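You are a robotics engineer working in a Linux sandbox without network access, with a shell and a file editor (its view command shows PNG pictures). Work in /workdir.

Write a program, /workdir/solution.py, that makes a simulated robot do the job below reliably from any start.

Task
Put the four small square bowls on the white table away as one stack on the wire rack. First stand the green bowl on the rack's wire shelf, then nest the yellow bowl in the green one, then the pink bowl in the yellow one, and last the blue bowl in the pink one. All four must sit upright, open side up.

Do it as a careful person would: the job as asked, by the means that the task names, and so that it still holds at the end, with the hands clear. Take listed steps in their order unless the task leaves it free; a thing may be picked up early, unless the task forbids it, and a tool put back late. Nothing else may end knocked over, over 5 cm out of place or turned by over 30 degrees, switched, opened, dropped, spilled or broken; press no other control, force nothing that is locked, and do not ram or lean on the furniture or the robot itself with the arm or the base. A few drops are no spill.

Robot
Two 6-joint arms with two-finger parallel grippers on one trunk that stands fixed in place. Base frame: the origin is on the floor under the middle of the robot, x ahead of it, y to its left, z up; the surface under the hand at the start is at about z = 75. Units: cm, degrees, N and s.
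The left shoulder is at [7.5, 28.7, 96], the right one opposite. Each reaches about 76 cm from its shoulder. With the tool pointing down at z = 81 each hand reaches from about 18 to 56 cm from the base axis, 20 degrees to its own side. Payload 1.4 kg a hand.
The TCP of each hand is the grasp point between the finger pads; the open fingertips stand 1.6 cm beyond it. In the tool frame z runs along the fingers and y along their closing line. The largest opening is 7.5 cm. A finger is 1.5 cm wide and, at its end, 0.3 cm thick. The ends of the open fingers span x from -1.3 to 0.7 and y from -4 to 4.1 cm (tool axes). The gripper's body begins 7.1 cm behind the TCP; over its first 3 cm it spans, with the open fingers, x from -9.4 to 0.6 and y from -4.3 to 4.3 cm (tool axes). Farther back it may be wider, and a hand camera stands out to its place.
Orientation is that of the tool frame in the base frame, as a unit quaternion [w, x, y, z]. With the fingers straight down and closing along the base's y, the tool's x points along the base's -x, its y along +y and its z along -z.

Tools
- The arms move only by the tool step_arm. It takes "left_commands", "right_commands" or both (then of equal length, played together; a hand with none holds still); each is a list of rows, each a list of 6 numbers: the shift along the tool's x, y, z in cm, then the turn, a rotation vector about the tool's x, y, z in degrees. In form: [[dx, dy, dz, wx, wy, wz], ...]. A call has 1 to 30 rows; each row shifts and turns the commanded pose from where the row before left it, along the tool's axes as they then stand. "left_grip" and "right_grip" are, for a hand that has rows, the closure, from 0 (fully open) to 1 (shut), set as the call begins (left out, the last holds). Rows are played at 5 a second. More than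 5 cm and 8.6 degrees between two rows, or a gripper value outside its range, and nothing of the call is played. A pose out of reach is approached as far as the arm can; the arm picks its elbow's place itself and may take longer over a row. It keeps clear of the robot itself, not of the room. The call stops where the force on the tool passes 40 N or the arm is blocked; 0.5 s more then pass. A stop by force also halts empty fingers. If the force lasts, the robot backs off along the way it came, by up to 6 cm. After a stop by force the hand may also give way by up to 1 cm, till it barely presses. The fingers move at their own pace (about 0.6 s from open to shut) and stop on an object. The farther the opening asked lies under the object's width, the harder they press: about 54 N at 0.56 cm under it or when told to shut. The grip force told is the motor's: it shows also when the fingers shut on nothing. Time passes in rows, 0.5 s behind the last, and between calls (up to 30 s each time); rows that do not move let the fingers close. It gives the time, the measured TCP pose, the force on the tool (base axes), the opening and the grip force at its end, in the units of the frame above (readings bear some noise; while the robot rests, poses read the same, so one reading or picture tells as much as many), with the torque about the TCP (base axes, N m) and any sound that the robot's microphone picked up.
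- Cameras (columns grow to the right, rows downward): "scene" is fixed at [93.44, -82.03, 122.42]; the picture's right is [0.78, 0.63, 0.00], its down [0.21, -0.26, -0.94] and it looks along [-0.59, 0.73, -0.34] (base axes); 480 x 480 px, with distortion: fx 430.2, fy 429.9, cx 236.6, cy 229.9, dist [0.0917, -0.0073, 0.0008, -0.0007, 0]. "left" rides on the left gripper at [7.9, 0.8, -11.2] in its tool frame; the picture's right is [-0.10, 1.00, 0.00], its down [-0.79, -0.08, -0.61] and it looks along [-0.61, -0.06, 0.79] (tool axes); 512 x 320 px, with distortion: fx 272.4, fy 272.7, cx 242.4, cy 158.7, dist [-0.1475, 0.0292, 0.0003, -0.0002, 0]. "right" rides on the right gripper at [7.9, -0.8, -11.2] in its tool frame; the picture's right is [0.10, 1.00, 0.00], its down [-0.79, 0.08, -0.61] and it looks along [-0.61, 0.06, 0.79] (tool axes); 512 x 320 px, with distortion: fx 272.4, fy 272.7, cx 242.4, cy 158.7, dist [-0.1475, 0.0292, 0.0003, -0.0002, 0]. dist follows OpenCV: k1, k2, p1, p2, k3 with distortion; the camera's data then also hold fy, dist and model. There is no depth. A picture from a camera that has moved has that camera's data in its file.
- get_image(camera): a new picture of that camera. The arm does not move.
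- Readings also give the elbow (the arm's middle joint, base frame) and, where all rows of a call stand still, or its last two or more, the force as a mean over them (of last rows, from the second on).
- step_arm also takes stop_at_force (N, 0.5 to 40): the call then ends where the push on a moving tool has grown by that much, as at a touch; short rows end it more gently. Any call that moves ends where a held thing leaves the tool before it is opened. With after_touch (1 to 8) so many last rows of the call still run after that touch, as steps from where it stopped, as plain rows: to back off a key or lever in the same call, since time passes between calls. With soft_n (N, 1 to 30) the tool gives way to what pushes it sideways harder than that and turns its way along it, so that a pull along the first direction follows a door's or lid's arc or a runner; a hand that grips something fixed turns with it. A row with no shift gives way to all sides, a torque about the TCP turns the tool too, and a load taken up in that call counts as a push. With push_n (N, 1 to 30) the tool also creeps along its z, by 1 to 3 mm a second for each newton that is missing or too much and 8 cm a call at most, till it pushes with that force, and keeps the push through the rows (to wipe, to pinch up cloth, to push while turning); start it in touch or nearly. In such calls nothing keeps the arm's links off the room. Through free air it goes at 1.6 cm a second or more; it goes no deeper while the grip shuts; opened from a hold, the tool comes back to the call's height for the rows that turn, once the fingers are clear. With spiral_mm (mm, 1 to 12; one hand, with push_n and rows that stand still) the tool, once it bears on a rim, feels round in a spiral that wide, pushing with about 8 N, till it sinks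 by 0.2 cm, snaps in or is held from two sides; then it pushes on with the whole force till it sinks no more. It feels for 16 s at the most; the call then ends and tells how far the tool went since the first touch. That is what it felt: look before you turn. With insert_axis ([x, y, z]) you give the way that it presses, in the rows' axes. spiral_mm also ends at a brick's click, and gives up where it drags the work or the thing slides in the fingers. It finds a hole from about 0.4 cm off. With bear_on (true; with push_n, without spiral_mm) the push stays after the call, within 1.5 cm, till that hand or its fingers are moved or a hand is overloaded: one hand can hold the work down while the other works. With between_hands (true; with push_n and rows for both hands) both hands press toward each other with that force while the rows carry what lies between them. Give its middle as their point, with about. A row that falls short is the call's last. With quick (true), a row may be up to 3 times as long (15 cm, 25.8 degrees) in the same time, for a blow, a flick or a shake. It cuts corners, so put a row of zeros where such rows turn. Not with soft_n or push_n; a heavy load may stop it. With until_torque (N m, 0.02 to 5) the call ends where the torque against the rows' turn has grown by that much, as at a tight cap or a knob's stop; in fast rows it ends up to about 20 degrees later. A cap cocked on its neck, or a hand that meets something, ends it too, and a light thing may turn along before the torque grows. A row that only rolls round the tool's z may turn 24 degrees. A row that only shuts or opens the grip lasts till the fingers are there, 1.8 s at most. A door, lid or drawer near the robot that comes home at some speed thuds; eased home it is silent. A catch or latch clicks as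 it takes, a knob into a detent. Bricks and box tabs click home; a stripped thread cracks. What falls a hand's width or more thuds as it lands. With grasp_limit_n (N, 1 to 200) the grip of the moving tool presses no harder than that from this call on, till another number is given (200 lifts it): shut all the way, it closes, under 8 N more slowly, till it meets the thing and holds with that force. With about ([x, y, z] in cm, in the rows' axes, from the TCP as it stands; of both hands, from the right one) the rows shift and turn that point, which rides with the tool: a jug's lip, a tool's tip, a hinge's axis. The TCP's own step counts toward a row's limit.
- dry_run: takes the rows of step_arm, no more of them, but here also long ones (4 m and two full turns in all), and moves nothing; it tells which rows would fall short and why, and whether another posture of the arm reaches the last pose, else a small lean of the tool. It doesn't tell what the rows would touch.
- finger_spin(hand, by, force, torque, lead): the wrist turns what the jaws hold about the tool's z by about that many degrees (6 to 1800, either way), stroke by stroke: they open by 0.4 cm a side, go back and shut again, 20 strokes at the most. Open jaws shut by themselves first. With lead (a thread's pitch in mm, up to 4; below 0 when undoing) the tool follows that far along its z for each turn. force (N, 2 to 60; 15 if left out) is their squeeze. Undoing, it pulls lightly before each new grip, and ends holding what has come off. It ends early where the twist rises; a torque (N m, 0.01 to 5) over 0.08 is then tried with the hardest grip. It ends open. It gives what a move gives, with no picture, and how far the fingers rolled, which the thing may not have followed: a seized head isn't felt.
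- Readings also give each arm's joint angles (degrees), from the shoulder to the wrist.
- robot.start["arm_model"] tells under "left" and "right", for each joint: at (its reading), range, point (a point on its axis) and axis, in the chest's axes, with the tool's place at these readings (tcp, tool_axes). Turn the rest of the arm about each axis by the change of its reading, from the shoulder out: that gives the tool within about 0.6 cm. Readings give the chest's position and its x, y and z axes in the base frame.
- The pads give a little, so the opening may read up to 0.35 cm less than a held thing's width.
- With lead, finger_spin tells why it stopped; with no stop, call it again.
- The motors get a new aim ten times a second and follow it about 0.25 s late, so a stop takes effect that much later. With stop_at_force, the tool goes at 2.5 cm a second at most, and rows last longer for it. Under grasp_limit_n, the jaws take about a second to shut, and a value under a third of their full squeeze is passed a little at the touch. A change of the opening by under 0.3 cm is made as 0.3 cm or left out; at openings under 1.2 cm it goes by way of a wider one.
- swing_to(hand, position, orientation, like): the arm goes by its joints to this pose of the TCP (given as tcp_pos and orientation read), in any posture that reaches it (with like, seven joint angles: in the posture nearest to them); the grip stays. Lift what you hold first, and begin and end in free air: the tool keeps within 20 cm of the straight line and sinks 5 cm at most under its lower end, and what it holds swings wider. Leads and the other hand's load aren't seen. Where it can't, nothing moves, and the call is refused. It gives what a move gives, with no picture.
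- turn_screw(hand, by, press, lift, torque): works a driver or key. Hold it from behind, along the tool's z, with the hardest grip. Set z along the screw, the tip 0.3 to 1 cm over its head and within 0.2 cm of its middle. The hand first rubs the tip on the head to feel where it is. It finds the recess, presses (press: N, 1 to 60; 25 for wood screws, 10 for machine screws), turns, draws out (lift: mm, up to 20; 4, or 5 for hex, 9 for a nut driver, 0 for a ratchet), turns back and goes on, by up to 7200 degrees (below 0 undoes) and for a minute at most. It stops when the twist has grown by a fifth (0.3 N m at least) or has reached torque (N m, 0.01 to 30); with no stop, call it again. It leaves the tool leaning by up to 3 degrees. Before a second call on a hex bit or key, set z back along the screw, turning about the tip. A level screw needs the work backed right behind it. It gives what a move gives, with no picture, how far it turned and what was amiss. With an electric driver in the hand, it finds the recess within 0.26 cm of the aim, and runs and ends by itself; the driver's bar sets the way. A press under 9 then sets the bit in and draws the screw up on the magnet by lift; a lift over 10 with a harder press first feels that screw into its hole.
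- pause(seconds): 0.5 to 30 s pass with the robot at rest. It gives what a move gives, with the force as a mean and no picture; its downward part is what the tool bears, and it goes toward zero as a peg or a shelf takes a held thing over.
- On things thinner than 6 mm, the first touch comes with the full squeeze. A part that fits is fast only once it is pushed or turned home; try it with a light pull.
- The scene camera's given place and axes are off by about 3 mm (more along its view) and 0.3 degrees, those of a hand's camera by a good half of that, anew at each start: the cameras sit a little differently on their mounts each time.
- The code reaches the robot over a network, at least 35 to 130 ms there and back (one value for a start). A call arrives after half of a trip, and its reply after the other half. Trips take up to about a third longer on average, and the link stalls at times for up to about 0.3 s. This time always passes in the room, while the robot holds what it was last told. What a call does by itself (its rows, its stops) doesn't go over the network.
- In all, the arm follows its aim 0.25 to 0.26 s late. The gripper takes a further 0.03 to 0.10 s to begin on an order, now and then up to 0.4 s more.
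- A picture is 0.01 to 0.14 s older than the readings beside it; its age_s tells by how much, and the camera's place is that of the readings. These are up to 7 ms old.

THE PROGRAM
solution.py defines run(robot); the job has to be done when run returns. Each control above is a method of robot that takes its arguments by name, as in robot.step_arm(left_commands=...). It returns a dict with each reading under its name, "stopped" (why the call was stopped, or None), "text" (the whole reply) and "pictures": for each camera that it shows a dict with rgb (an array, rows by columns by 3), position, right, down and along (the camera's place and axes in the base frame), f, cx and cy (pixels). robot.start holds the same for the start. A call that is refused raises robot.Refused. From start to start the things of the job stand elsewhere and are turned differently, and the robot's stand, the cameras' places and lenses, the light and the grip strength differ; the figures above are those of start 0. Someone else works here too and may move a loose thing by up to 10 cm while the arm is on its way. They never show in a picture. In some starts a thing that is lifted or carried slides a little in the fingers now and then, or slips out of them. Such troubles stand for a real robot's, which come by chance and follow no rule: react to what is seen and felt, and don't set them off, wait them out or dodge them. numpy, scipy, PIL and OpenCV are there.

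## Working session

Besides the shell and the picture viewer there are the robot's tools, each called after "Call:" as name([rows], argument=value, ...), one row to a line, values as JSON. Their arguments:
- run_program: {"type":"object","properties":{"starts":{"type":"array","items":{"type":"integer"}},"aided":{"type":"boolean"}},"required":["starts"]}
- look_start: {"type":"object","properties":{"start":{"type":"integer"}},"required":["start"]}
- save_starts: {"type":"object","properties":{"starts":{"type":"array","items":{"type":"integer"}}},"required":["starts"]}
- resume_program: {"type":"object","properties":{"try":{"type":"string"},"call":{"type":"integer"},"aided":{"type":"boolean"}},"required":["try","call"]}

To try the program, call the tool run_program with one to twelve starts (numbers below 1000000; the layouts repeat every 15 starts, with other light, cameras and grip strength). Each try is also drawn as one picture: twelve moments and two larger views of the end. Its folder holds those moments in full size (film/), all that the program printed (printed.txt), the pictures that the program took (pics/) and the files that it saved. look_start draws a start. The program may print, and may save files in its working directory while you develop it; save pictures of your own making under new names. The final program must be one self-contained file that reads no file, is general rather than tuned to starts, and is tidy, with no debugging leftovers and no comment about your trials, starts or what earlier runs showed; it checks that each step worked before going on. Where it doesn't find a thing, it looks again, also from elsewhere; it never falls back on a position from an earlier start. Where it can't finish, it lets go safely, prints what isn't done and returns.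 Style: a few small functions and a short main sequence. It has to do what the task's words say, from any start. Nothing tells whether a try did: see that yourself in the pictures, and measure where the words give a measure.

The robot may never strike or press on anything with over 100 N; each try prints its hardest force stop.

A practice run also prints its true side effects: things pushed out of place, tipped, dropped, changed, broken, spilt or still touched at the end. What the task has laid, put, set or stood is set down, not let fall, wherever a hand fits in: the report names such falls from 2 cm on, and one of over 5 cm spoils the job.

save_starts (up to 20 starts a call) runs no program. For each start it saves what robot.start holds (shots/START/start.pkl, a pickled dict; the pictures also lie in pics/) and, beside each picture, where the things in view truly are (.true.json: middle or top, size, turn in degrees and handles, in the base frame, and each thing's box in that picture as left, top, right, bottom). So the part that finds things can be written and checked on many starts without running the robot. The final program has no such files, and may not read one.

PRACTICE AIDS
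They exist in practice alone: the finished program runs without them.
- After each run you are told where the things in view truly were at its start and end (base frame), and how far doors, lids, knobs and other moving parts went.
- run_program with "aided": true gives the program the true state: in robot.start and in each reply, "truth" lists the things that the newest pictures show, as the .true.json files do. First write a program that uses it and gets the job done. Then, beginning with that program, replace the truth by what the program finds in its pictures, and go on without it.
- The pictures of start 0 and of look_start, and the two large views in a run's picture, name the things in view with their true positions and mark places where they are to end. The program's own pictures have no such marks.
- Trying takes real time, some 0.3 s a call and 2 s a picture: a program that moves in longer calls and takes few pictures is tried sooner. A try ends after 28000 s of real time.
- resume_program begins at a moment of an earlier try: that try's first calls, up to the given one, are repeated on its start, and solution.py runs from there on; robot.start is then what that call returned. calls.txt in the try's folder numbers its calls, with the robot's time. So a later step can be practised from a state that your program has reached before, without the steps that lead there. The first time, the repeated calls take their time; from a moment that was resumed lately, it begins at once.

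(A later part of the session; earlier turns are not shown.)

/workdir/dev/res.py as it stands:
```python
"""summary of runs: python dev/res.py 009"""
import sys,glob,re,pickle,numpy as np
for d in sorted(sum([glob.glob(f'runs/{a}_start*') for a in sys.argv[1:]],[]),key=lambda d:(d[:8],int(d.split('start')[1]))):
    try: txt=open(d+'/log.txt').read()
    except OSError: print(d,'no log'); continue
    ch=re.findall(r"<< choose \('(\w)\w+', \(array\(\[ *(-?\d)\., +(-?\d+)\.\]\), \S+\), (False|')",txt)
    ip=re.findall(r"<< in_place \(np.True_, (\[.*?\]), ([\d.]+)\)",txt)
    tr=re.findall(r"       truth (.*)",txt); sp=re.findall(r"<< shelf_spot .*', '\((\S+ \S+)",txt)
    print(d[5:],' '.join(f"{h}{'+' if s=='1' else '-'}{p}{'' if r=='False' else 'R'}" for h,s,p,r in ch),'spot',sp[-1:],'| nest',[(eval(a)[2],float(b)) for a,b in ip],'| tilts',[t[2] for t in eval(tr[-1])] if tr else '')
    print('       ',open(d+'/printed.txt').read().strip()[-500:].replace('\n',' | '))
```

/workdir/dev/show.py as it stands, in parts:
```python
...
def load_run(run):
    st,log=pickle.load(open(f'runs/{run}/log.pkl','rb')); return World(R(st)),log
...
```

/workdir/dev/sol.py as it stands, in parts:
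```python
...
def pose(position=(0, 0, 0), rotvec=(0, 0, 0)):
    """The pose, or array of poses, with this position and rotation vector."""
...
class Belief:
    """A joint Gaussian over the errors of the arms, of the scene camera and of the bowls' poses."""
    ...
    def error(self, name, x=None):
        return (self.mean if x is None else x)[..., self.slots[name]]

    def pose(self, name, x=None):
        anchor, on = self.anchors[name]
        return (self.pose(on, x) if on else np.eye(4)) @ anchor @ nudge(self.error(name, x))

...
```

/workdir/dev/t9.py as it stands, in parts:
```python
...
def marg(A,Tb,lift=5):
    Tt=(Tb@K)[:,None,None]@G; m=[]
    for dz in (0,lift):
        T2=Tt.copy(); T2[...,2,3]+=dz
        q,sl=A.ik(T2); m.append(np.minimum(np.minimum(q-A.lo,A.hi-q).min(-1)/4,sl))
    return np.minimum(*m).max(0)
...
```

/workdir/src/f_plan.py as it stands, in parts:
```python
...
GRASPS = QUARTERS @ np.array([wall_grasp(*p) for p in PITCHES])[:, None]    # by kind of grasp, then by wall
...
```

Call:
run_program(starts=[7,9,28,29,45,46,47,48,49,50,51,52], aided=true)

```text
start 7: the program ran to its end; ended at 238 s after 127 calls; force stops 0; side effects: none; picture: runs/012_start7/film.png
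truly, at the start (base frame, cm): square bowl middle [66.7, -24.2, 77.2], turned 8.0 degrees; wire rack top [76.3, 6.6, 89.9], turned -90.0 degrees; square bowl middle [37.9, -0.5, 77.2], turned -15.0 degrees; green bowl top [66.7, -24.2, 75.4], turned 8.0 degrees; square bowl middle [52.2, 16.2, 77.2], turned -149.0 degrees; yellow bowl top [37.9, -0.5, 75.4], turned -15.0 degrees; square bowl middle [54.9, -10.8, 77.2], turned -110.0 degrees; pink bowl top [52.2, 16.2, 75.4], turned -149.0 degrees
truly, at the end (base frame, cm): square bowl middle [71.5, -4.0, 92.1], turned 61.0 degrees; wire rack top [76.3, 6.6, 89.9], turned -90.0 degrees; square bowl middle [71.5, -4.0, 93.1], turned 61.0 degrees; green bowl top [71.5, -4.0, 90.3], turned 61.0 degrees; square bowl middle [71.5, -4.0, 94.0], turned 151.0 degrees; yellow bowl top [71.5, -4.0, 91.3], turned 61.0 degrees; square bowl middle [71.5, -3.9, 95.0], turned -30.0 degrees; pink bowl top [71.5, -4.0, 92.3], turned 151.0 degrees
looks 33 cpu 30 t 237.4 [] 0

start 9: the program ran to its end; ended at 166 s after 87 calls; force stops 0; side effects: none; picture: runs/012_start9/film.png
truly, at the start (base frame, cm): square bowl middle [20.4, -73.6, 77.2], turned -78.0 degrees; wire rack top [44.6, -51.7, 89.9], turned -135.0 degrees; square bowl middle [20.1, -22.6, 77.2], turned -63.0 degrees; green bowl top [20.4, -73.6, 75.4], turned -78.0 degrees; square bowl middle [40.7, -25.5, 77.2], turned 112.0 degrees; yellow bowl top [20.1, -22.6, 75.4], turned -63.0 degrees; square bowl middle [17.3, -47.2, 77.2], turned -17.0 degrees; pink bowl top [40.7, -25.5, 75.4], turned 112.0 degrees; wire rack middle [44.5, -52.1, 83.5], turned -135.0 degrees
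truly, at the end (base frame, cm): square bowl middle [43.9, -52.2, 92.1], turned -119.0 degrees; wire rack top [44.6, -51.7, 89.9], turned -135.0 degrees; square bowl middle [43.9, -52.2, 93.1], turned -29.0 degrees; green bowl top [43.9, -52.2, 90.3], turned -119.0 degrees; square bowl middle [43.9, -52.2, 94.0], turned 151.0 degrees; yellow bowl top [43.9, -52.2, 91.3], turned -29.0 degrees; square bowl middle [43.9, -52.2, 95.0], turned -119.0 degrees; pink bowl top [43.9, -52.2, 92.3], turned 151.0 degrees; wire rack middle [44.5, -52.1, 83.5], turned -135.0 degrees
looks 27 cpu 27 t 165.7 [] 0

start 28: the program ran to its end; ended at 176 s after 88 calls; force stops 0; side effects: none; picture: runs/012_start28/film.png
truly, at the start (base frame, cm): square bowl middle [69.4, -20.6, 77.2], turned 114.0 degrees; wire rack top [68.1, 11.6, 89.9], turned -90.0 degrees; square bowl middle [32.1, 11.9, 77.2], turned -178.0 degrees; green bowl top [69.4, -20.6, 75.4], turned 114.0 degrees; square bowl middle [45.4, 26.5, 77.2], turned -175.0 degrees; yellow bowl top [32.1, 11.9, 75.4], turned -178.0 degrees; square bowl middle [49.5, 6.0, 77.2], turned 30.0 degrees; pink bowl top [45.4, 26.5, 75.4], turned -175.0 degrees; wire rack middle [68.3, 11.2, 83.5], turned -90.0 degrees
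truly, at the end (base frame, cm): square bowl middle [64.6, 6.6, 92.1], turned 95.0 degrees; wire rack top [68.1, 11.6, 89.9], turned -90.0 degrees; square bowl middle [64.6, 6.6, 93.1], turned -85.0 degrees; green bowl top [64.6, 6.6, 90.3], turned 95.0 degrees; square bowl middle [64.6, 6.6, 94.1], turned -175.0 degrees; yellow bowl top [64.6, 6.6, 91.3], turned -85.0 degrees; square bowl middle [64.6, 6.6, 95.2], turned 5.0 degrees; pink bowl top [64.5, 6.6, 92.4], turned -175.0 degrees
looks 27 cpu 32 t 175.8 [] 0

start 29: the program ran to its end; ended at 163 s after 91 calls; force stops 0; side effects: none; picture: runs/012_start29/film.png
truly, at the start (base frame, cm): square bowl middle [56.8, -40.0, 77.2], turned -178.0 degrees; wire rack top [68.1, -9.1, 89.9], turned -90.0 degrees; square bowl middle [32.0, -4.0, 77.2], turned 47.0 degrees; green bowl top [56.8, -40.0, 75.4], turned -178.0 degrees; square bowl middle [50.5, 4.5, 77.2], turned -112.0 degrees; yellow bowl top [32.0, -4.0, 75.4], turned 47.0 degrees; square bowl middle [50.3, -16.4, 77.2], turned 76.0 degrees; pink bowl top [50.5, 4.5, 75.4], turned -112.0 degrees
truly, at the end (base frame, cm): square bowl middle [68.1, -14.4, 92.1], turned -113.0 degrees; square bowl middle [68.1, -14.4, 93.1], turned -23.0 degrees; green bowl top [68.1, -14.4, 90.3], turned -113.0 degrees; square bowl middle [68.1, -14.4, 94.0], turned -113.0 degrees; yellow bowl top [68.1, -14.4, 91.3], turned -23.0 degrees; square bowl middle [68.1, -14.4, 95.0], turned 67.0 degrees; pink bowl top [68.1, -14.4, 92.3], turned -113.0 degrees
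looks 27 cpu 30 t 162.6 [] 0

start 45: the program ran to its end; ended at 197 s after 103 calls; force stops 0; side effects: none; picture: runs/012_start45/film.png
truly, at the start (base frame, cm): square bowl middle [51.4, -26.4, 77.2], turned -48.0 degrees; wire rack top [68.1, 0.8, 89.9], turned -90.0 degrees; square bowl middle [31.9, 4.2, 77.2], turned 115.0 degrees; green bowl top [51.4, -26.4, 75.4], turned -48.0 degrees; square bowl middle [45.5, 11.0, 77.2], turned -20.0 degrees; yellow bowl top [31.9, 4.2, 75.4], turned 115.0 degrees; square bowl middle [47.1, -10.7, 77.2], turned -169.0 degrees; pink bowl top [45.5, 11.0, 75.4], turned -20.0 degrees
truly, at the end (base frame, cm): square bowl middle [66.7, 0.8, 92.1], turned -24.0 degrees; wire rack top [68.1, 0.8, 89.9], turned -90.0 degrees; square bowl middle [66.7, 0.8, 93.1], turned 156.0 degrees; green bowl top [66.7, 0.8, 90.3], turned -24.0 degrees; square bowl middle [66.7, 0.8, 94.0], turned -24.0 degrees; yellow bowl top [66.7, 0.8, 91.3], turned 156.0 degrees; square bowl middle [66.7, 0.8, 95.0], turned -114.0 degrees; pink bowl top [66.7, 0.8, 92.3], turned -24.0 degrees
looks 27 cpu 31 t 196.6 [] 0

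start 46: the program ran to its end; ended at 169 s after 87 calls; force stops 0; side effects: none; picture: runs/012_start46/film.png
truly, at the start (base frame, cm): square bowl middle [46.1, -53.6, 77.2], turned -14.0 degrees; wire rack top [67.3, -29.0, 89.9], turned -135.0 degrees; square bowl middle [36.7, -3.9, 77.2], turned 75.0 degrees; green bowl top [46.1, -53.6, 75.4], turned -14.0 degrees; square bowl middle [59.8, -4.4, 77.2], turned -69.0 degrees; yellow bowl top [36.7, -3.9, 75.4], turned 75.0 degrees; square bowl middle [46.1, -19.6, 77.2], turned 105.0 degrees; pink bowl top [59.8, -4.4, 75.4], turned -69.0 degrees
truly, at the end (base frame, cm): square bowl middle [64.8, -31.5, 92.1], turned 47.0 degrees; wire rack top [67.3, -29.0, 89.9], turned -135.0 degrees; square bowl middle [64.8, -31.5, 93.1], turned 137.0 degrees; green bowl top [64.8, -31.5, 90.3], turned 47.0 degrees; square bowl middle [64.7, -31.5, 94.1], turned -43.0 degrees; yellow bowl top [64.8, -31.5, 91.3], turned 137.0 degrees; square bowl middle [64.8, -31.5, 95.1], turned 137.0 degrees; pink bowl top [64.7, -31.5, 92.4], turned -43.0 degrees
looks 27 cpu 30 t 168.7 [] 0

start 47: the program ran to its end; ended at 184 s after 101 calls; force stops 0; side effects: none; picture: runs/012_start47/film.png
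truly, at the start (base frame, cm): square bowl middle [48.7, -57.9, 77.2], turned -93.0 degrees; wire rack top [70.0, -25.3, 89.9], turned -135.0 degrees; square bowl middle [39.0, 3.5, 77.2], turned 35.0 degrees; green bowl top [48.7, -57.9, 75.4], turned -93.0 degrees; square bowl middle [58.5, -5.4, 77.2], turned -53.0 degrees; yellow bowl top [39.0, 3.5, 75.4], turned 35.0 degrees; square bowl middle [49.6, -16.0, 77.2], turned 103.0 degrees; pink bowl top [58.5, -5.4, 75.4], turned -53.0 degrees
truly, at the end (base frame, cm): square bowl middle [67.7, -28.0, 92.1], turned -45.0 degrees; wire rack top [70.0, -25.3, 89.9], turned -135.0 degrees; square bowl middle [67.7, -28.0, 93.1], turned 45.0 degrees; green bowl top [67.7, -28.0, 90.3], turned -45.0 degrees; square bowl middle [67.7, -28.0, 94.0], turned -45.0 degrees; yellow bowl top [67.7, -28.0, 91.3], turned 45.0 degrees; square bowl middle [67.7, -28.0, 95.0], turned 135.0 degrees; pink bowl top [67.7, -28.0, 92.3], turned -45.0 degrees
looks 30 cpu 31 t 184.0 ['pick: the pink bowl has moved'] 1

start 48: the program ran to its end; ended at 204 s after 112 calls; force stops 0; side effects: none; picture: runs/012_start48/film.png
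truly, at the start (base frame, cm): square bowl middle [71.3, -22.2, 77.2], turned -26.0 degrees; wire rack top [68.1, 7.9, 89.9], turned -90.0 degrees; square bowl middle [27.7, 14.1, 77.2], turned 6.0 degrees; green bowl top [71.3, -22.2, 75.4], turned -26.0 degrees; square bowl middle [46.8, 17.7, 77.2], turned -128.0 degrees; yellow bowl top [27.7, 14.1, 75.4], turned 6.0 degrees; square bowl middle [48.6, -5.4, 77.2], turned -172.0 degrees; pink bowl top [46.8, 17.7, 75.4], turned -128.0 degrees
truly, at the end (base frame, cm): square bowl middle [64.3, 4.3, 92.1], turned -3.0 degrees; wire rack top [68.1, 7.9, 89.9], turned -90.0 degrees; square bowl middle [64.3, 4.3, 93.1], turned 87.0 degrees; green bowl top [64.3, 4.3, 90.3], turned -3.0 degrees; square bowl middle [64.3, 4.3, 94.0], turned -93.0 degrees; yellow bowl top [64.3, 4.3, 91.3], turned 87.0 degrees; square bowl middle [64.3, 4.3, 95.0], turned 177.0 degrees; pink bowl top [64.3, 4.3, 92.3], turned -93.0 degrees
looks 29 cpu 30 t 203.7 ['pick: the yellow bowl has moved'] 1

start 49: the program ran to its end; ended at 168 s after 88 calls; force stops 0; side effects: none; picture: runs/012_start49/film.png
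truly, at the start (base frame, cm): square bowl middle [31.3, -52.3, 77.2], turned 176.0 degrees; wire rack top [58.7, -37.6, 89.9], turned -135.0 degrees; square bowl middle [30.5, -7.0, 77.2], turned 31.0 degrees; green bowl top [31.3, -52.3, 75.4], turned 176.0 degrees; square bowl middle [49.0, -12.8, 77.2], turned 22.0 degrees; yellow bowl top [30.5, -7.0, 75.4], turned 31.0 degrees; square bowl middle [35.7, -26.5, 77.2], turned -122.0 degrees; pink bowl top [49.0, -12.8, 75.4], turned 22.0 degrees; wire rack middle [58.6, -38.0, 83.5], turned -135.0 degrees
truly, at the end (base frame, cm): square bowl middle [56.3, -40.8, 92.1], turned -135.0 degrees; wire rack top [58.7, -37.6, 89.9], turned -135.0 degrees; square bowl middle [56.3, -40.8, 93.1], turned -135.0 degrees; green bowl top [56.3, -40.8, 90.3], turned -135.0 degrees; square bowl middle [56.3, -40.8, 94.0], turned 45.0 degrees; yellow bowl top [56.3, -40.8, 91.3], turned -135.0 degrees; square bowl middle [56.3, -40.8, 95.0], turned -45.0 degrees; pink bowl top [56.3, -40.8, 92.3], turned 45.0 degrees; wire rack middle [58.6, -38.0, 83.5], turned -135.0 degrees
looks 27 cpu 25 t 168.2 [] 0

start 50: the program ran to its end; ended at 181 s after 91 calls; force stops 0; side effects: none; picture: runs/012_start50/film.png
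truly, at the start (base frame, cm): square bowl middle [73.1, -23.0, 77.2], turned -148.0 degrees; wire rack top [67.2, 11.6, 89.9], turned -90.0 degrees; square bowl middle [30.8, 13.3, 77.2], turned -127.0 degrees; green bowl top [73.1, -23.0, 75.4], turned -148.0 degrees; square bowl middle [45.3, 19.1, 77.2], turned -95.0 degrees; yellow bowl top [30.8, 13.3, 75.4], turned -127.0 degrees; square bowl middle [49.4, -5.7, 77.2], turned -87.0 degrees; pink bowl top [45.3, 19.1, 75.4], turned -95.0 degrees; wire rack middle [67.4, 11.2, 83.5], turned -90.0 degrees
truly, at the end (base frame, cm): square bowl middle [62.6, 7.5, 92.1], turned -88.0 degrees; wire rack top [67.2, 11.6, 89.9], turned -90.0 degrees; square bowl middle [62.6, 7.5, 93.1], turned -88.0 degrees; square bowl middle [62.6, 7.5, 94.0], turned -88.0 degrees; yellow bowl top [62.6, 7.5, 91.3], turned -88.0 degrees; square bowl middle [62.6, 7.5, 95.0], turned -88.0 degrees; pink bowl top [62.6, 7.5, 92.3], turned -88.0 degrees
looks 27 cpu 34 t 181.4 [] 0

start 51: the program ran to its end; ended at 239 s after 126 calls; force stops 0; side effects: none; picture: runs/012_start51/film.png
truly, at the start (base frame, cm): square bowl middle [65.5, -31.8, 77.2], turned 150.0 degrees; wire rack top [73.0, 6.6, 89.9], turned -90.0 degrees; square bowl middle [32.2, 8.0, 77.2], turned 8.0 degrees; green bowl top [65.5, -31.8, 75.4], turned 150.0 degrees; square bowl middle [48.4, 18.1, 77.2], turned 141.0 degrees; yellow bowl top [32.2, 8.0, 75.4], turned 8.0 degrees; square bowl middle [48.1, -2.9, 77.2], turned 30.0 degrees; pink bowl top [48.4, 18.1, 75.4], turned 141.0 degrees
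truly, at the end (base frame, cm): square bowl middle [66.9, 6.0, 92.1], turned -175.0 degrees; square bowl middle [66.9, 6.0, 93.1], turned 95.0 degrees; green bowl top [66.9, 6.0, 90.3], turned -175.0 degrees; square bowl middle [66.9, 6.0, 94.0], turned -175.0 degrees; yellow bowl top [66.9, 6.0, 91.3], turned 95.0 degrees; square bowl middle [66.9, 6.0, 95.0], turned 95.0 degrees; pink bowl top [66.9, 6.0, 92.3], turned -175.0 degrees
looks 32 cpu 44 t 239.4 [] 0

start 52: the program ran to its end; ended at 186 s after 96 calls; force stops 0; side effects: none; picture: runs/012_start52/film.png
truly, at the start (base frame, cm): square bowl middle [66.7, -24.2, 77.2], turned 8.0 degrees; wire rack top [76.3, 6.6, 89.9], turned -90.0 degrees; square bowl middle [37.9, -0.5, 77.2], turned -15.0 degrees; green bowl top [66.7, -24.2, 75.4], turned 8.0 degrees; square bowl middle [52.2, 16.2, 77.2], turned -149.0 degrees; yellow bowl top [37.9, -0.5, 75.4], turned -15.0 degrees; square bowl middle [54.9, -10.8, 77.2], turned -110.0 degrees; pink bowl top [52.2, 16.2, 75.4], turned -149.0 degrees
truly, at the end (base frame, cm): square bowl middle [71.6, -1.9, 92.1], turned 67.0 degrees; wire rack top [76.3, 6.6, 89.9], turned -90.0 degrees; square bowl middle [71.6, -1.9, 93.1], turned -23.0 degrees; green bowl top [71.6, -1.9, 90.3], turned 67.0 degrees; square bowl middle [71.6, -1.9, 94.0], turned -113.0 degrees; yellow bowl top [71.6, -1.9, 91.3], turned -23.0 degrees; square bowl middle [71.6, -1.9, 95.0], turned -23.0 degrees; pink bowl top [71.6, -1.9, 92.3], turned -113.0 degrees
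looks 27 cpu 28 t 185.6 [] 0
```

```bash
cd /workdir && python dev/res.py 012 | grep -v looks && cat > dev/marg.py <<'E'
"""margins: python dev/marg.py 012"""
import sys,glob; sys.path.insert(0,'dev')
from show import *
np.set_printoptions(precision=1,suppress=True,linewidth=220)
def yaw_of(P): return np.degrees(np.arctan2(P[1,0]-P[0,1],P[0,0]+P[1,1]))
for d in sorted(sum([glob.glob(f'runs/{a}_start*') for a in sys.argv[1:]],[]),key=lambda d:(d[:8],int(d.split('start')[1]))):
    try: w,log=load_run(d[5:])
    except Exception as e: continue
    out=[]; slide=0
    for A,B in zip(log,log[1:]):
        T=lambda L:[t for t in L['truth'] or [] if t['name']=='square bowl']
        def true(L,c):
            m=(L['poses'][c]@[0,0,2.2,1])[:3]; t=min(T(L),key=lambda t:norm((t['centre']-m)*(1,1,3))); return t,m-t['centre'],(yaw_of(L['poses'][c])-t['yaw']+45)%90-45
        if not T(A) or not T(B): continue
        if A['held']:
            b=Belief(); b.__dict__=A['after']; i=np.abs(GRASPS-b.pose('grasp')).sum((2,3)); e=b.error('grasp'); slide=max(slide,norm(e[3:]))
        if A['held'] and not B['held']:
            c=A['held']; h,eh,yh=true(A,c)
            if A['stack'] and A['poses'][c][2,3]>89:
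                s,es,ys=true(A,A['stack'][0]); s2=true(B,A['stack'][0])[0]
                out.append(f"{c[0]} rel{eh-es} y{(h['yaw']-s['yaw']+45)%90-45:.0f} mv{norm(np.subtract(s2['centre'],s['centre'])):.1f}/{abs((s2['yaw']-s['yaw']+45)%90-45):.0f}")
            else:
                s2=true(B,c)[0]; out.append(f"{c[0]} ez{eh[2]:.1f} y{(s2['yaw']-h['yaw']+45)%90-45:.0f}")
    print(d[5:],'slide %.0f'%slide,' | '.join(out))
E
python dev/marg.py 012
```

```text
012_start7 r+50 r+50 r+50 r+50 spot ['-10.00 4.20'] | nest [(14.93, 0.5), (0.98, 1.1), (1.05, 1.1), (0.93, 2.0)] | tilts [0, 0, 0, 0]
012_start9 r+15 r+15 r+15 r-15 spot ['0.00 0.00'] | nest [(14.87, 1.4), (0.94, 1.0), (1.07, 0.5), (0.95, 1.1)] | tilts [0, 0, 0, 0]
012_start28 r-55 l+55 l+55 l+50 spot ['-6.00 2.10'] | nest [(14.98, 0.6), (0.92, 2.9), (1.08, 3.9), (0.92, 2.4)] | tilts [0, 0, 2, 3]
012_start29 r+45 r-45 r-50 r-50 spot ['-3.00 0.00'] | nest [(14.92, 0.9), (0.88, 1.8), (0.86, 2.1), (0.95, 0.7)] | tilts [0, 0, 0, 0]
012_start45 r-55 l+55 r+55 r+45 spot ['3.00 2.10'] | nest [(14.96, 0.3), (0.8, 1.5), (1.1, 1.8), (1.05, 1.7)] | tilts [0, 0, 0, 0]
012_start46 r+25 r+30 r-30 r+30 spot ['-3.00 -0.00'] | nest [(14.93, 0.3), (1.02, 0.9), (1.11, 2.3), (0.88, 1.9)] | tilts [0, 0, 2, 2]
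012_start47 r+35 r+35 r+35 r+35 r+40 spot ['-3.00 0.00'] | nest [(14.93, 0.6), (0.98, 0.3), (1.0, 0.2), (1.06, 1.6)] | tilts [0, 0, 0, 0]
012_start48 r-55 l+50 l+50 l+50 l+50 spot ['-3.00 4.20'] | nest [(14.95, 0.2), (0.93, 1.8), (1.18, 0.8), (0.77, 1.2)] | tilts [0, 0, 0, 0]
012_start49 r-15 r-15 r+15 r+15 spot ['-3.00 0.00'] | nest [(14.91, 0.3), (0.92, 0.5), (0.98, 0.3), (0.83, 0.4)] | tilts [0, 0, 0, 0]
012_start50 r-55 l+40 l+45 l+45 spot ['-3.00 4.20'] | nest [(14.9, 0.6), (1.15, 1.0), (0.87, 0.8), (0.89, 1.1)] | tilts [0, 0, 0, 0]
012_start51 r+15R r-55 l+55 l+55 l+55 spot ['0.00 4.20'] | nest [(14.91, 0.4), (0.87, 3.1), (1.12, 2.2), (0.75, 2.5)] | tilts [0, 0, 0, 0]
012_start52 r+50 r+55 r+55 r+55 spot ['-8.00 4.20'] | nest [(14.91, 1.0), (0.96, 0.8), (0.83, 1.0), (1.11, 0.9)] | tilts [0, 0, 0, 0]
012_start7 slide 2 g ez3.0 y2 | y rel[0.  0.1 0. ] y2 mv0.3/2 | p rel[ 0.2  0.1 -0.1] y-1 mv0.3/1 | b rel[0.  0.1 0.3] y-2 mv0.1/0
012_start9 slide 3 g ez-0.4 y-1 | y rel[ 0.1 -0.  -0. ] y1 mv0.1/1 | p rel[ 0.1 -0.  -0.1] y1 mv0.0/0 | b rel[ 0.1 -0.4 -0.4] y0 mv0.0/0
012_start28 slide 2 g ez0.6 y-5 | y rel[-0.2  0.3  0.2] y-5 mv0.5/6 | p rel[ 0. -0.  0.] y-1 mv0.8/4 | b rel[-0.   0.1  0. ] y-3 mv0.3/1
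012_start29 slide 2 g ez-0.1 y0 | y rel[-0.  -0.1  0.2] y1 mv0.0/0 | p rel[-0.1  0.   0.2] y0 mv0.6/5 | b rel[ 0.3 -0.1 -0. ] y2 mv0.6/3
012_start45 slide 4 g ez0.6 y-16 | y rel[-0.2  0.1  0.1] y-3 mv0.5/2 | p rel[-0.1 -0.6  0. ] y-1 mv0.3/3 | b rel[ 0.1 -0.3  0.1] y-1 mv0.1/3
012_start46 slide 2 g ez0.0 y0 | y rel[ 0. -0.  0.] y2 mv0.0/1 | p rel[-0.   0.1  0. ] y1 mv0.2/2 | b rel[0.1 0.1 0.2] y0 mv0.0/0
012_start47 slide 2 g ez0.0 y0 | y rel[0.1 0.  0. ] y0 mv0.0/1 | p rel[ 0.1 -0.  -0.1] y-1 mv0.0/0 | b rel[ 0.3  0.  -0.1] y1 mv0.0/0
012_start48 slide 4 g ez0.4 y-2 | y rel[-0.1  0.1  0.1] y-3 mv0.1/1 | p rel[-0.1  0.   0.1] y-1 mv0.0/1 | b rel[-0.   0.1  0.3] y-1 mv0.0/0
012_start49 slide 2 g ez0.1 y0 | y rel[ 0.1  0.  -0.1] y-1 mv0.0/0 | p rel[ 0.  -0.1 -0. ] y0 mv0.0/0 | b rel[ 0.2  0.1 -0.3] y0 mv0.0/0
012_start50 slide 2 g ez0.2 y0 | y rel[ 0.  -0.  -0.1] y-1 mv0.1/1 | p rel[ 0.1  0.  -0. ] y-1 mv0.0/0 | b rel[ 0.1  0.  -0.1] y0 mv0.1/0
012_start51 slide 4 g ez0.2 y0 | g ez0.1 y-8 | y rel[-0.2  0.1  0.2] y-5 mv0.3/2 | p rel[-0.2  0.1  0.1] y-2 mv0.2/1 | b rel[-0.   0.   0.3] y2 mv2.1/0
012_start52 slide 3 g ez0.0 y3 | y rel[-0.  -0.1 -0. ] y-2 mv0.0/1 | p rel[-0.4 -0.3  0.1] y0 mv0.7/9 | b rel[-0.1 -0.5 -0. ] y-4 mv0.2/4
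```

```bash
cd /workdir && grep -v "settle\|^   call" runs/012_start7/log.txt | cut -c1-190 | sed -n '/>> set_down/,/>> pick right pink/p' | head -70; echo; cut -c1-200 runs/012_start51/log.txt | tail -42
```

```text
>> set_down right
        obs pink NO [242.     0.02   0.27   0.86]
        obs green ok [350.     0.97   0.     0.99   0.62   0.24   0.74]
LOOK 7 call 26 right ['green'] cpu 0.2 cal [-0.48  0.4  -0.12  2.7  -1.6  -0.79  0.43 -0.31 -0.01] [0. 0. 0. 0. 0. 0.]
       green (70.21 -3.84 94.22 yaw 59.5 tilt 0.6) err [0.49 0.95 3.02] yaw 0.5 truetilt 4 z [90.8, 96.0] inhand [ 0.07 -0.08 -0.09  1.81 -0.51 -0.21]
       truth [([69.7, -4.8, 93.4], 59.0, 4)]
        obs pink ok [253.     1.     0.     0.98   0.76   0.19   3.61]
        obs green ok [337.     0.85   0.     0.97   0.72   0.65   0.62]
LOOK 8 call 34 right ['green', 'pink'] cpu 0.1 cal [-0.41  0.5  -0.08  2.72 -1.63 -0.8   0.51 -0.35  0.05] [ 0.22  0.07  0.08 -0.11  0.15 -0.16]
       green (71.56 -3.32 89.93 yaw 62.4 tilt 0.5) err [-0.33  0.16  0.03] yaw 1.4 truetilt 0 z [89.9, 94.3] 
       pink (51.88 16.44 75.00 yaw 31.7 tilt 0.3) err [-0.33  0.25 -0.  ] yaw 0.7 truetilt 0 z [75.0, 79.4] 
       truth [([71.9, -3.5, 92.1], 61.0, 0)]
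>> in_place green
<< in_place (np.True_, [-10.12, 4.44, 14.93], 0.5) cpu 0.0
>> in_place yellow
<< in_place (np.False_, [-13.2, 31.32, -15.09], 0.1) cpu 0.0
>> choose yellow
<< choose ('right', (array([ 1., 50.]), np.int64(1)), False) cpu 0.6
>> pick right yellow
        obs blue ok [76.    1.    0.    0.88  0.4   0.04  0.86]
        obs pink ok [230.     0.96   0.     0.92   0.85   0.26   2.84]
        obs yellow ok [240.     0.86   0.     0.97   0.51   0.53   5.3 ]
LOOK 9 call 36 right ['blue', 'pink', 'yellow'] cpu 0.1 cal [-0.69  0.39 -0.16  2.83 -1.75 -0.98  0.39 -0.15 -0.13] [ 0.07  0.16  0.12  0.25 -0.   -0.12]
       yellow (37.54 -0.44 75.03 yaw -16.2 tilt 0.1) err [-0.36  0.06  0.03] yaw -1.2 truetilt 0 z [75.0, 79.4] 
       pink (51.90 16.49 74.99 yaw 30.4 tilt 0.4) err [-0.31  0.29 -0.01] yaw -0.6 truetilt 0 z [75.0, 79.4] 
       blue (54.59 -10.71 74.99 yaw 69.6 tilt 0.3) err [-0.31  0.1  -0.01] yaw -0.4 truetilt 0 z [75.0, 79.4] 
       truth [([71.9, -3.5, 92.1], 61.0, 0)]
        obs blue ok [61.    1.    0.    0.7   0.28  0.11  2.6 ]
        obs pink ok [278.     0.92   0.     0.93   0.81   0.4    5.13]
        obs yellow ok [297.     0.93   0.     0.95   0.5    0.51   0.9 ]
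LOOK 10 call 41 right ['blue', 'pink', 'yellow'] cpu 0.1 cal [-0.75  0.54 -0.3   2.89 -1.84 -1.18  0.34 -0.12 -0.08] [ 0.19  0.1  -0.03  0.22  0.07 -0.52]
       yellow (37.54 -0.47 75.03 yaw -16.1 tilt 0.2) err [-0.36  0.03  0.03] yaw -1.1 truetilt 0 z [75.0, 79.4] 
       pink (51.90 16.48 75.00 yaw 30.3 tilt 0.4) err [-0.32  0.28 -0.  ] yaw -0.7 truetilt 0 z [75.0, 79.4] 
       blue (54.59 -10.73 74.99 yaw 69.7 tilt 0.3) err [-0.31  0.08 -0.01] yaw -0.3 truetilt 0 z [75.0, 79.4] 
       truth [([71.9, -3.5, 92.1], 61.0, 0)]
        obs pink ok [288.     0.94   0.     0.91   0.84   0.37   1.74]
        obs yellow ok [369.     0.98   0.     0.96   0.66   0.21   0.66]
LOOK 11 call 44 right ['pink', 'yellow'] cpu 0.1 cal [-0.75  0.55 -0.29  2.89 -1.86 -1.19  0.32 -0.12 -0.08] [ 0.09 -0.07  0.03  0.13  0.01 -0.1 ]
       yellow (36.61 -1.82 79.38 yaw -15.2 tilt 0.4) err [-0.58 -0.02  0.18] yaw -1.2 truetilt 0 z [79.2, 83.6] inhand [-0.   -0.03 -0.15  0.89  0.03  0.12]
       pink (51.90 16.51 75.00 yaw 30.6 tilt 0.4) err [-0.31  0.3  -0.  ] yaw -0.4 truetilt 0 z [75.0, 79.4] 
       truth [([71.9, -3.5, 92.1], 61.0, 0), ([37.2, -1.8, 81.4], -14.0, 0)]
>> nest right
        obs pink ok [175.     0.99   0.     0.97   0.42   0.19   2.15]
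        obs green ok [80.    1.    0.    1.    0.15  0.07  1.  ]
        obs yellow ok [275.     0.91   0.     0.98   0.45   0.42   1.37]
LOOK 12 call 46 right ['green', 'pink', 'yellow'] cpu 0.1 cal [-0.76  0.59 -0.4   2.97 -1.85 -1.22  0.29 -0.14 -0.1 ] [ 0.21 -0.05 -0.04 -0.1   0.1  -0.  ]
       green (71.55 -3.24 89.95 yaw 62.3 tilt 0.5) err [-0.34  0.24  0.05] yaw 1.3 truetilt 0 z [89.9, 94.3] 
       yellow (70.27 -3.97 95.95 yaw 62.2 tilt 4.6) err [-0.29  0.35  0.05] yaw -0.8 truetilt 4 z [95.5, 100.8] inhand [-0.01 -0.05 -0.16  1.   -0.07 -0.07]
       pink (51.90 16.52 74.99 yaw 30.9 tilt 0.4) err [-0.31  0.32 -0.01] yaw -0.1 truetilt 0 z [75.0, 79.4] 
       truth [([71.9, -3.5, 92.1], 61.0, 0), ([70.4, -4.4, 98.1], 63.0, 4)]
        obs pink ok [161.     0.99   0.     0.98   0.37   0.17   1.43]
        obs green ok [102.     0.91   0.     1.     0.17   0.34   1.69]
        obs yellow ok [226.     0.92   0.     0.98   0.38   0.4    1.47]
LOOK 13 call 48 right ['green', 'pink', 'yellow'] cpu 0.1 cal [-0.78  0.61 -0.45  3.   -1.85 -1.25  0.27 -0.14 -0.11] [ 0.11 -0.11 -0.05 -0.04  0.06 -0.02]
       green (71.57 -3.19 89.96 yaw 62.1 tilt 0.4) err [-0.33  0.29  0.06] yaw 1.1 truetilt 0 z [89.9, 94.3] 
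       yellow (71.09 -3.48 94.10 yaw 62.5 tilt 5.2) err [-0.29  0.44  0.09] yaw -0.5 truetilt 5 z [93.5, 98.9] inhand [-0.02 -0.06 -0.14  1.3   0.01  0.15]
       pink (51.90 16.53 74.99 yaw 31.1 tilt 0.4) err [-0.32  0.32 -0.01] yaw 0.1 truetilt 0 z [75.0, 79.4] 
       truth [([71.9, -3.5, 92.1], 61.0, 0), ([71.2, -4.0, 96.2], 63.0, 5)]
        obs pink ok [250.     1.     0.     0.98   0.75   0.19   0.87]
        obs yellow ok [145.     0.95   0.     0.96   0.34   0.22   0.19]
        obs green ok [68.    1.    0.    0.98  0.16  0.1   0.4 ]
LOOK 14 call 53 right ['green', 'pink', 'yellow'] cpu 0.1 cal [-0.77  0.62 -0.44  3.   -1.83 -1.23  0.28 -0.15 -0.11] [ 0.02  0.01  0.04 -0.04  0.06 -0.  ]
       green (71.43 -3.29 89.95 yaw 62.6 tilt 0.4) err [-0.28  0.4   0.05] yaw -0.4 truetilt 0 z [89.9, 94.3] 
       yellow (71.40 -3.33 90.93 yaw 61.7 tilt 1.1) err [-0.3   0.33  0.03] yaw -1.3 truetilt 0 z [90.9, 95.3] 
       pink (51.90 16.52 74.99 yaw 31.0 tilt 0.5) err [-0.32  0.32 -0.01] yaw -0.0 truetilt 0 z [75.0, 79.4] 
       truth [([71.7, -3.7, 92.1], 63.0, 0), ([71.7, -3.7, 93.1], 63.0, 0)]
>> in_place yellow
<< in_place (np.True_, [-0.04, 0.01, 0.98], 1.1) cpu 0.0
>> in_place pink
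<< in_place (np.False_, [7.96, 26.45, -16.28], 0.5) cpu 0.0

>> nest left
   call 109 left 23 rows t 218.2 tcp [67.09, 8.92, 104.06] F [-4.0, 1.1, -1.2] w 0.23 56.1  
   settle 0.7 0.22/0.4 -> 0.22/0.4 in 0 slack 2.3 lead [ 0.15  0.5  -0.2  -0.2  -0.17 -0.2 ]
        obs pink ok [120.     0.86   0.     0.95   0.18   0.49   2.39]
        obs blue ok [257.     0.98   0.     0.96   0.48   0.3    4.01]
LOOK 29 call 110 left ['blue', 'pink'] cpu 0.1 cal [-0.26  0.11 -0.08  5.1  -1.69  0.54  1.51  0.06 -0.26] [ 0.02 -0.11  0.06  0.05 -0.04 -0.06]
       pink (69.18 5.14 91.97 yaw 94.8 tilt 1.9) err [0.41 0.24 0.16] yaw -0.2 truetilt 0 z [91.8, 96.2] 
       blue (68.51 5.39 98.23 yaw 96.0 tilt 1.7) err [0.45 0.46 0.33] yaw -2.0 truetilt 1 z [97.8, 102.5] inhand [ 0.22  0.03  0.05  0.94  2.64 -1.16]
       truth [([68.7, 4.9, 92.1], -175.0, 0), ([68.7, 4.9, 93.1], 95.0, 0), ([68.7, 4.9, 94.0], -175.0, 0), ([68.0, 4.9, 100.1], 98.0, 1)]
   call 111 left 4 rows t 219.7 tcp [67.31, 9.05, 101.58] F [-0.8, -0.3, 0.7] w 0.23 56.1  
   call 112 left 1 rows t 220.5 tcp [67.34, 9.03, 101.55] F [-9.9, 3.6, -2.7] w 0.23 56.0  
   call 113 left 1 rows t 221.3 tcp [67.38, 8.88, 101.62] F [-3.2, 1.6, -1.2] w 0.23 55.6  
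   settle 0.25 0.36/0.6 -> 0.25/0.2 in 2 slack 2.5 lead [-0.04  0.51 -0.39 -0.42 -0.25 -0.16]
        obs pink ok [60.    0.73  0.    0.84  0.08  0.92  3.84]
        obs green ok [42.    1.    0.    0.72  0.08  0.07  1.09]
        obs blue ok [230.     0.93   0.     0.96   0.41   0.33   1.51]
LOOK 30 call 114 left ['blue', 'green', 'pink'] cpu 0.1 cal [-0.26  0.11 -0.11  5.13 -1.69  0.54  1.5   0.06 -0.27] [-0.01  0.02 -0.06 -0.12 -0.11  0.18]
       green (69.08 5.13 89.97 yaw 100.3 tilt 0.8) err [0.36 0.25 0.07] yaw 5.3 truetilt 0 z [89.9, 94.3] 
       pink (69.17 5.13 91.97 yaw 93.3 tilt 1.4) err [0.42 0.24 0.17] yaw -1.7 truetilt 0 z [91.8, 96.2] 
       blue (68.53 5.41 95.90 yaw 95.2 tilt 0.9) err [0.32 0.28 0.4 ] yaw -1.8 truetilt 1 z [95.5, 100.0] inhand [ 0.24  0.04  0.09  1.38  3.12 -1.23]
       truth [([68.7, 4.9, 92.1], -175.0, 0), ([68.7, 4.9, 93.1], 95.0, 0), ([68.7, 4.9, 94.0], -175.0, 0), ([68.2, 5.1, 97.7], 97.0, 1)]
   call 115 left 3 rows t 222.6 tcp [68.0, 8.6, 100.02] F [-12.8, 3.3, -3.8] w 0.23 56.6  
   call 116 left 1 rows t 223.5 tcp [68.34, 8.59, 100.54] F [7.5, -2.3, 3.9] w 0.23 55.6  
   call 117 left 1 rows t 224.3 tcp [68.29, 8.72, 99.57] F [2.3, -1.2, -0.7] w 0.23 56.1  
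   call 118 left 1 rows t 225.1 tcp [68.25, 8.72, 99.6] F [-0.3, -0.4, -3.0] w 0.23 55.9  
   call 119 left 1 rows t 225.8 tcp [68.15, 8.73, 99.63] F [-1.1, -0.3, -2.7] w 0.23 56.0  
   settle 0.3 0.33/0.4 -> 0.66/0.5 in 4 slack 2.5 lead [ 0.02 -0.82 -0.41  0.62 -0.11 -0.02]
   call 120 left 3 rows t 227.2 tcp [68.16, 8.67, 99.94] F [-2.2, 1.0, -2.5] w 1.53 0.4  
   call 121 left 9 rows t 229.6 tcp [62.81, 9.96, 103.73] F [3.8, -0.9, -1.0] w 1.53 0.1  
   settle 1 0.37/0.4 -> 0.37/0.4 in 0 slack 5.4 lead [-0.15 -0.82  0.2  -0.04 -0.25 -0.25]
   call 122 left 3 rows t 231.0 tcp [62.81, 9.95, 103.72] F [3.8, -0.5, 0.6] w 3.04 0.1  
        obs blue ok [165.     0.93   0.     0.87   0.36   0.39   2.75]
LOOK 31 call 123 left ['blue'] cpu 0.1 cal [-0.26  0.12 -0.12  5.13 -1.69  0.54  1.5   0.06 -0.26] [-0.04 -0.04  0.05  0.02 -0.03 -0.01]
       blue (68.07 5.73 92.71 yaw 94.8 tilt 2.5) err [ 1.07 -0.28 -0.09] yaw -0.2 truetilt 0 z [92.8, 97.2] 
       truth [([66.9, 6.0, 92.1], -175.0, 0), ([66.9, 6.0, 93.1], 95.0, 0), ([66.9, 6.0, 94.0], -175.0, 0), ([66.9, 6.0, 95.0], 95.0, 0)]
>> in_place blue
<< in_place (np.True_, [0.16, 0.25, 0.75], 2.5) cpu 0.0
>> free_hands
   call 124 left 3 rows t 232.3 tcp [62.81, 9.94, 103.73] F [4.3, -1.2, 0.6] w 3.04 0.0  
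   call 125 right 3 rows t 233.4 tcp [23.95, -47.94, 102.16] F [0.8, -0.4, -0.2] w 2.98 0.0  
   call 126 left 27 rows t 239.4 tcp [23.96, 48.12, 102.18] F [3.5, 0.6, 1.9] w 3.04 0.1  
   settle 0.7 0.13/0.7 -> 0.13/0.7 in 0 slack 5.4 lead [ 0.15 -0.82  0.2   0.2   0.25  0.25]
```

```bash
cd /workdir && cut -c1-190 runs/012_start7/log.txt | sed -n '/>> set_down/,/LOOK 8/p'; grep -n "locate\|LOOK" runs/012_start7/log.txt | cut -c1-80 | tail -24;  python dev/show.py 012_start7 7 8
```

```text
>> set_down right
   call 25 right 19 rows t 81.3 tcp [66.29, -1.39, 99.45] F [-11.2, -6.4, -4.4] w 0.25 56.8  
   settle 0.7 0.68/1.0 -> 0.68/1.0 in 0 slack 0.3 lead [ 0.15  0.5  -0.2   0.2   0.04 -0.05]
        obs pink NO [242.     0.02   0.27   0.86]
        obs green ok [350.     0.97   0.     0.99   0.62   0.24   0.74]
LOOK 7 call 26 right ['green'] cpu 0.2 cal [-0.48  0.4  -0.12  2.7  -1.6  -0.79  0.43 -0.31 -0.01] [0. 0. 0. 0. 0. 0.]
       green (70.21 -3.84 94.22 yaw 59.5 tilt 0.6) err [0.49 0.95 3.02] yaw 0.5 truetilt 4 z [90.8, 96.0] inhand [ 0.07 -0.08 -0.09  1.81 -0.51 -0.21]
       truth [([69.7, -4.8, 93.4], 59.0, 4)]
   call 27 right 6 rows t 83.3 tcp [67.7, -1.0, 95.51] F [7.4, 3.5, 1.6] w 0.25 56.6  
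   call 28 right 1 rows t 84.0 tcp [67.7, -0.88, 95.52] F [9.4, 3.7, 1.7] w 0.25 57.4  
   call 29 right 1 rows t 84.9 tcp [67.56, -1.02, 96.32] F [-9.2, -3.9, -3.0] w 0.25 56.9  
   settle 0.25 0.65/0.9 -> 0.18/0.2 in 2 slack 0.8 lead [-0.09 -0.42 -0.2   0.2  -0.31  0.03]
   call 30 right 3 rows t 86.0 tcp [68.05, -0.73, 95.42] F [4.5, 3.0, 2.7] w 0.25 57.1  
   settle inf 0.28/0.6 -> 0.28/0.6 in 0 slack 0.9 lead [-0.07  0.5   0.2  -0.2  -0.29  0.04]
   call 31 right 3 rows t 88.2 tcp [68.0, -0.7, 95.46] F [0.2, 0.0, 0.0] w 3.05 0.0  
   call 32 right 9 rows t 90.6 tcp [64.04, -4.56, 98.17] F [6.8, 3.3, 2.1] w 3.05 0.0  
   settle 1 0.59/0.8 -> 0.59/0.8 in 0 slack 4.2 lead [-0.15 -0.5   0.2  -0.2  -0.29 -0.25]
   call 33 right 3 rows t 91.8 tcp [64.04, -4.56, 98.17] F [5.3, 2.7, 1.3] w 3.05 0.2  
        obs pink ok [253.     1.     0.     0.98   0.76   0.19   3.61]
        obs green ok [337.     0.85   0.     0.97   0.72   0.65   0.62]
LOOK 8 call 34 right ['green', 'pink'] cpu 0.1 cal [-0.41  0.5  -0.08  2.72 -1.63 -0.8   0.51 -0.35  0.05] [ 0.22  0.07  0.08 -0.11  0.15 -0.16]
145:LOOK 11 call 44 right ['pink', 'yellow'] cpu 0.1 cal [-0.75  0.55 -0.29  2.8
155:LOOK 12 call 46 right ['green', 'pink', 'yellow'] cpu 0.1 cal [-0.76  0.59 -
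165:LOOK 13 call 48 right ['green', 'pink', 'yellow'] cpu 0.1 cal [-0.78  0.61 -
179:LOOK 14 call 53 right ['green', 'pink', 'yellow'] cpu 0.1 cal [-0.77  0.62 -
194:LOOK 15 call 55 right ['pink'] cpu 0.1 cal [-0.84  0.53 -0.43  3.09 -1.83 -1
204:LOOK 16 call 61 right ['pink'] cpu 0.1 cal [-0.9   0.44 -0.45  3.25 -1.83 -1
211:LOOK 17 call 64 right ['pink'] cpu 0.1 cal [-0.9   0.44 -0.45  3.25 -1.83 -1
218:LOOK 18 call 66 right ['pink'] cpu 0.1 cal [-0.9   0.44 -0.45  3.25 -1.83 -1
221:>> locate yellow
225:LOOK 19 call 68 right ['pink'] cpu 0.1 cal [-0.9   0.44 -0.45  3.25 -1.83 -1
233:LOOK 20 call 70 scene ['blue', 'green', 'yellow'] cpu 0.1 cal  
242:LOOK 21 call 73 right ['pink'] cpu 0.1 cal [-0.9   0.49 -0.45  3.28 -1.83 -1
245:>> locate yellow
249:LOOK 22 call 75 right ['pink'] cpu 0.1 cal [-0.9   0.49 -0.45  3.28 -1.83 -1
257:LOOK 23 call 77 scene ['blue', 'green', 'yellow'] cpu 0.1 cal  
268:LOOK 24 call 80 right ['green', 'pink', 'yellow'] cpu 0.2 cal [-0.89  0.52 -
281:LOOK 25 call 86 right ['green', 'pink'] cpu 0.1 cal [-0.91  0.54 -0.51  3.32
296:LOOK 26 call 94 right ['green', 'pink'] cpu 0.1 cal [-0.91  0.54 -0.51  3.32
310:LOOK 27 call 96 right ['blue'] cpu 0.1 cal [-0.9   0.52 -0.51  3.33 -1.81 -1
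320:LOOK 28 call 102 right ['blue'] cpu 0.1 cal [-0.89  0.49 -0.52  3.37 -1.79 -
331:LOOK 29 call 108 right ['blue'] cpu 0.1 cal [-0.89  0.49 -0.52  3.37 -1.79 -
339:LOOK 30 call 110 right ['blue', 'pink'] cpu 0.1 cal [-0.89  0.48 -0.52  3.38
352:LOOK 31 call 116 right ['blue', 'green', 'pink'] cpu 0.1 cal [-0.89  0.51 -0
368:LOOK 32 call 124 right ['blue', 'green'] cpu 0.1 cal [-0.89  0.51 -0.52  3.3
```

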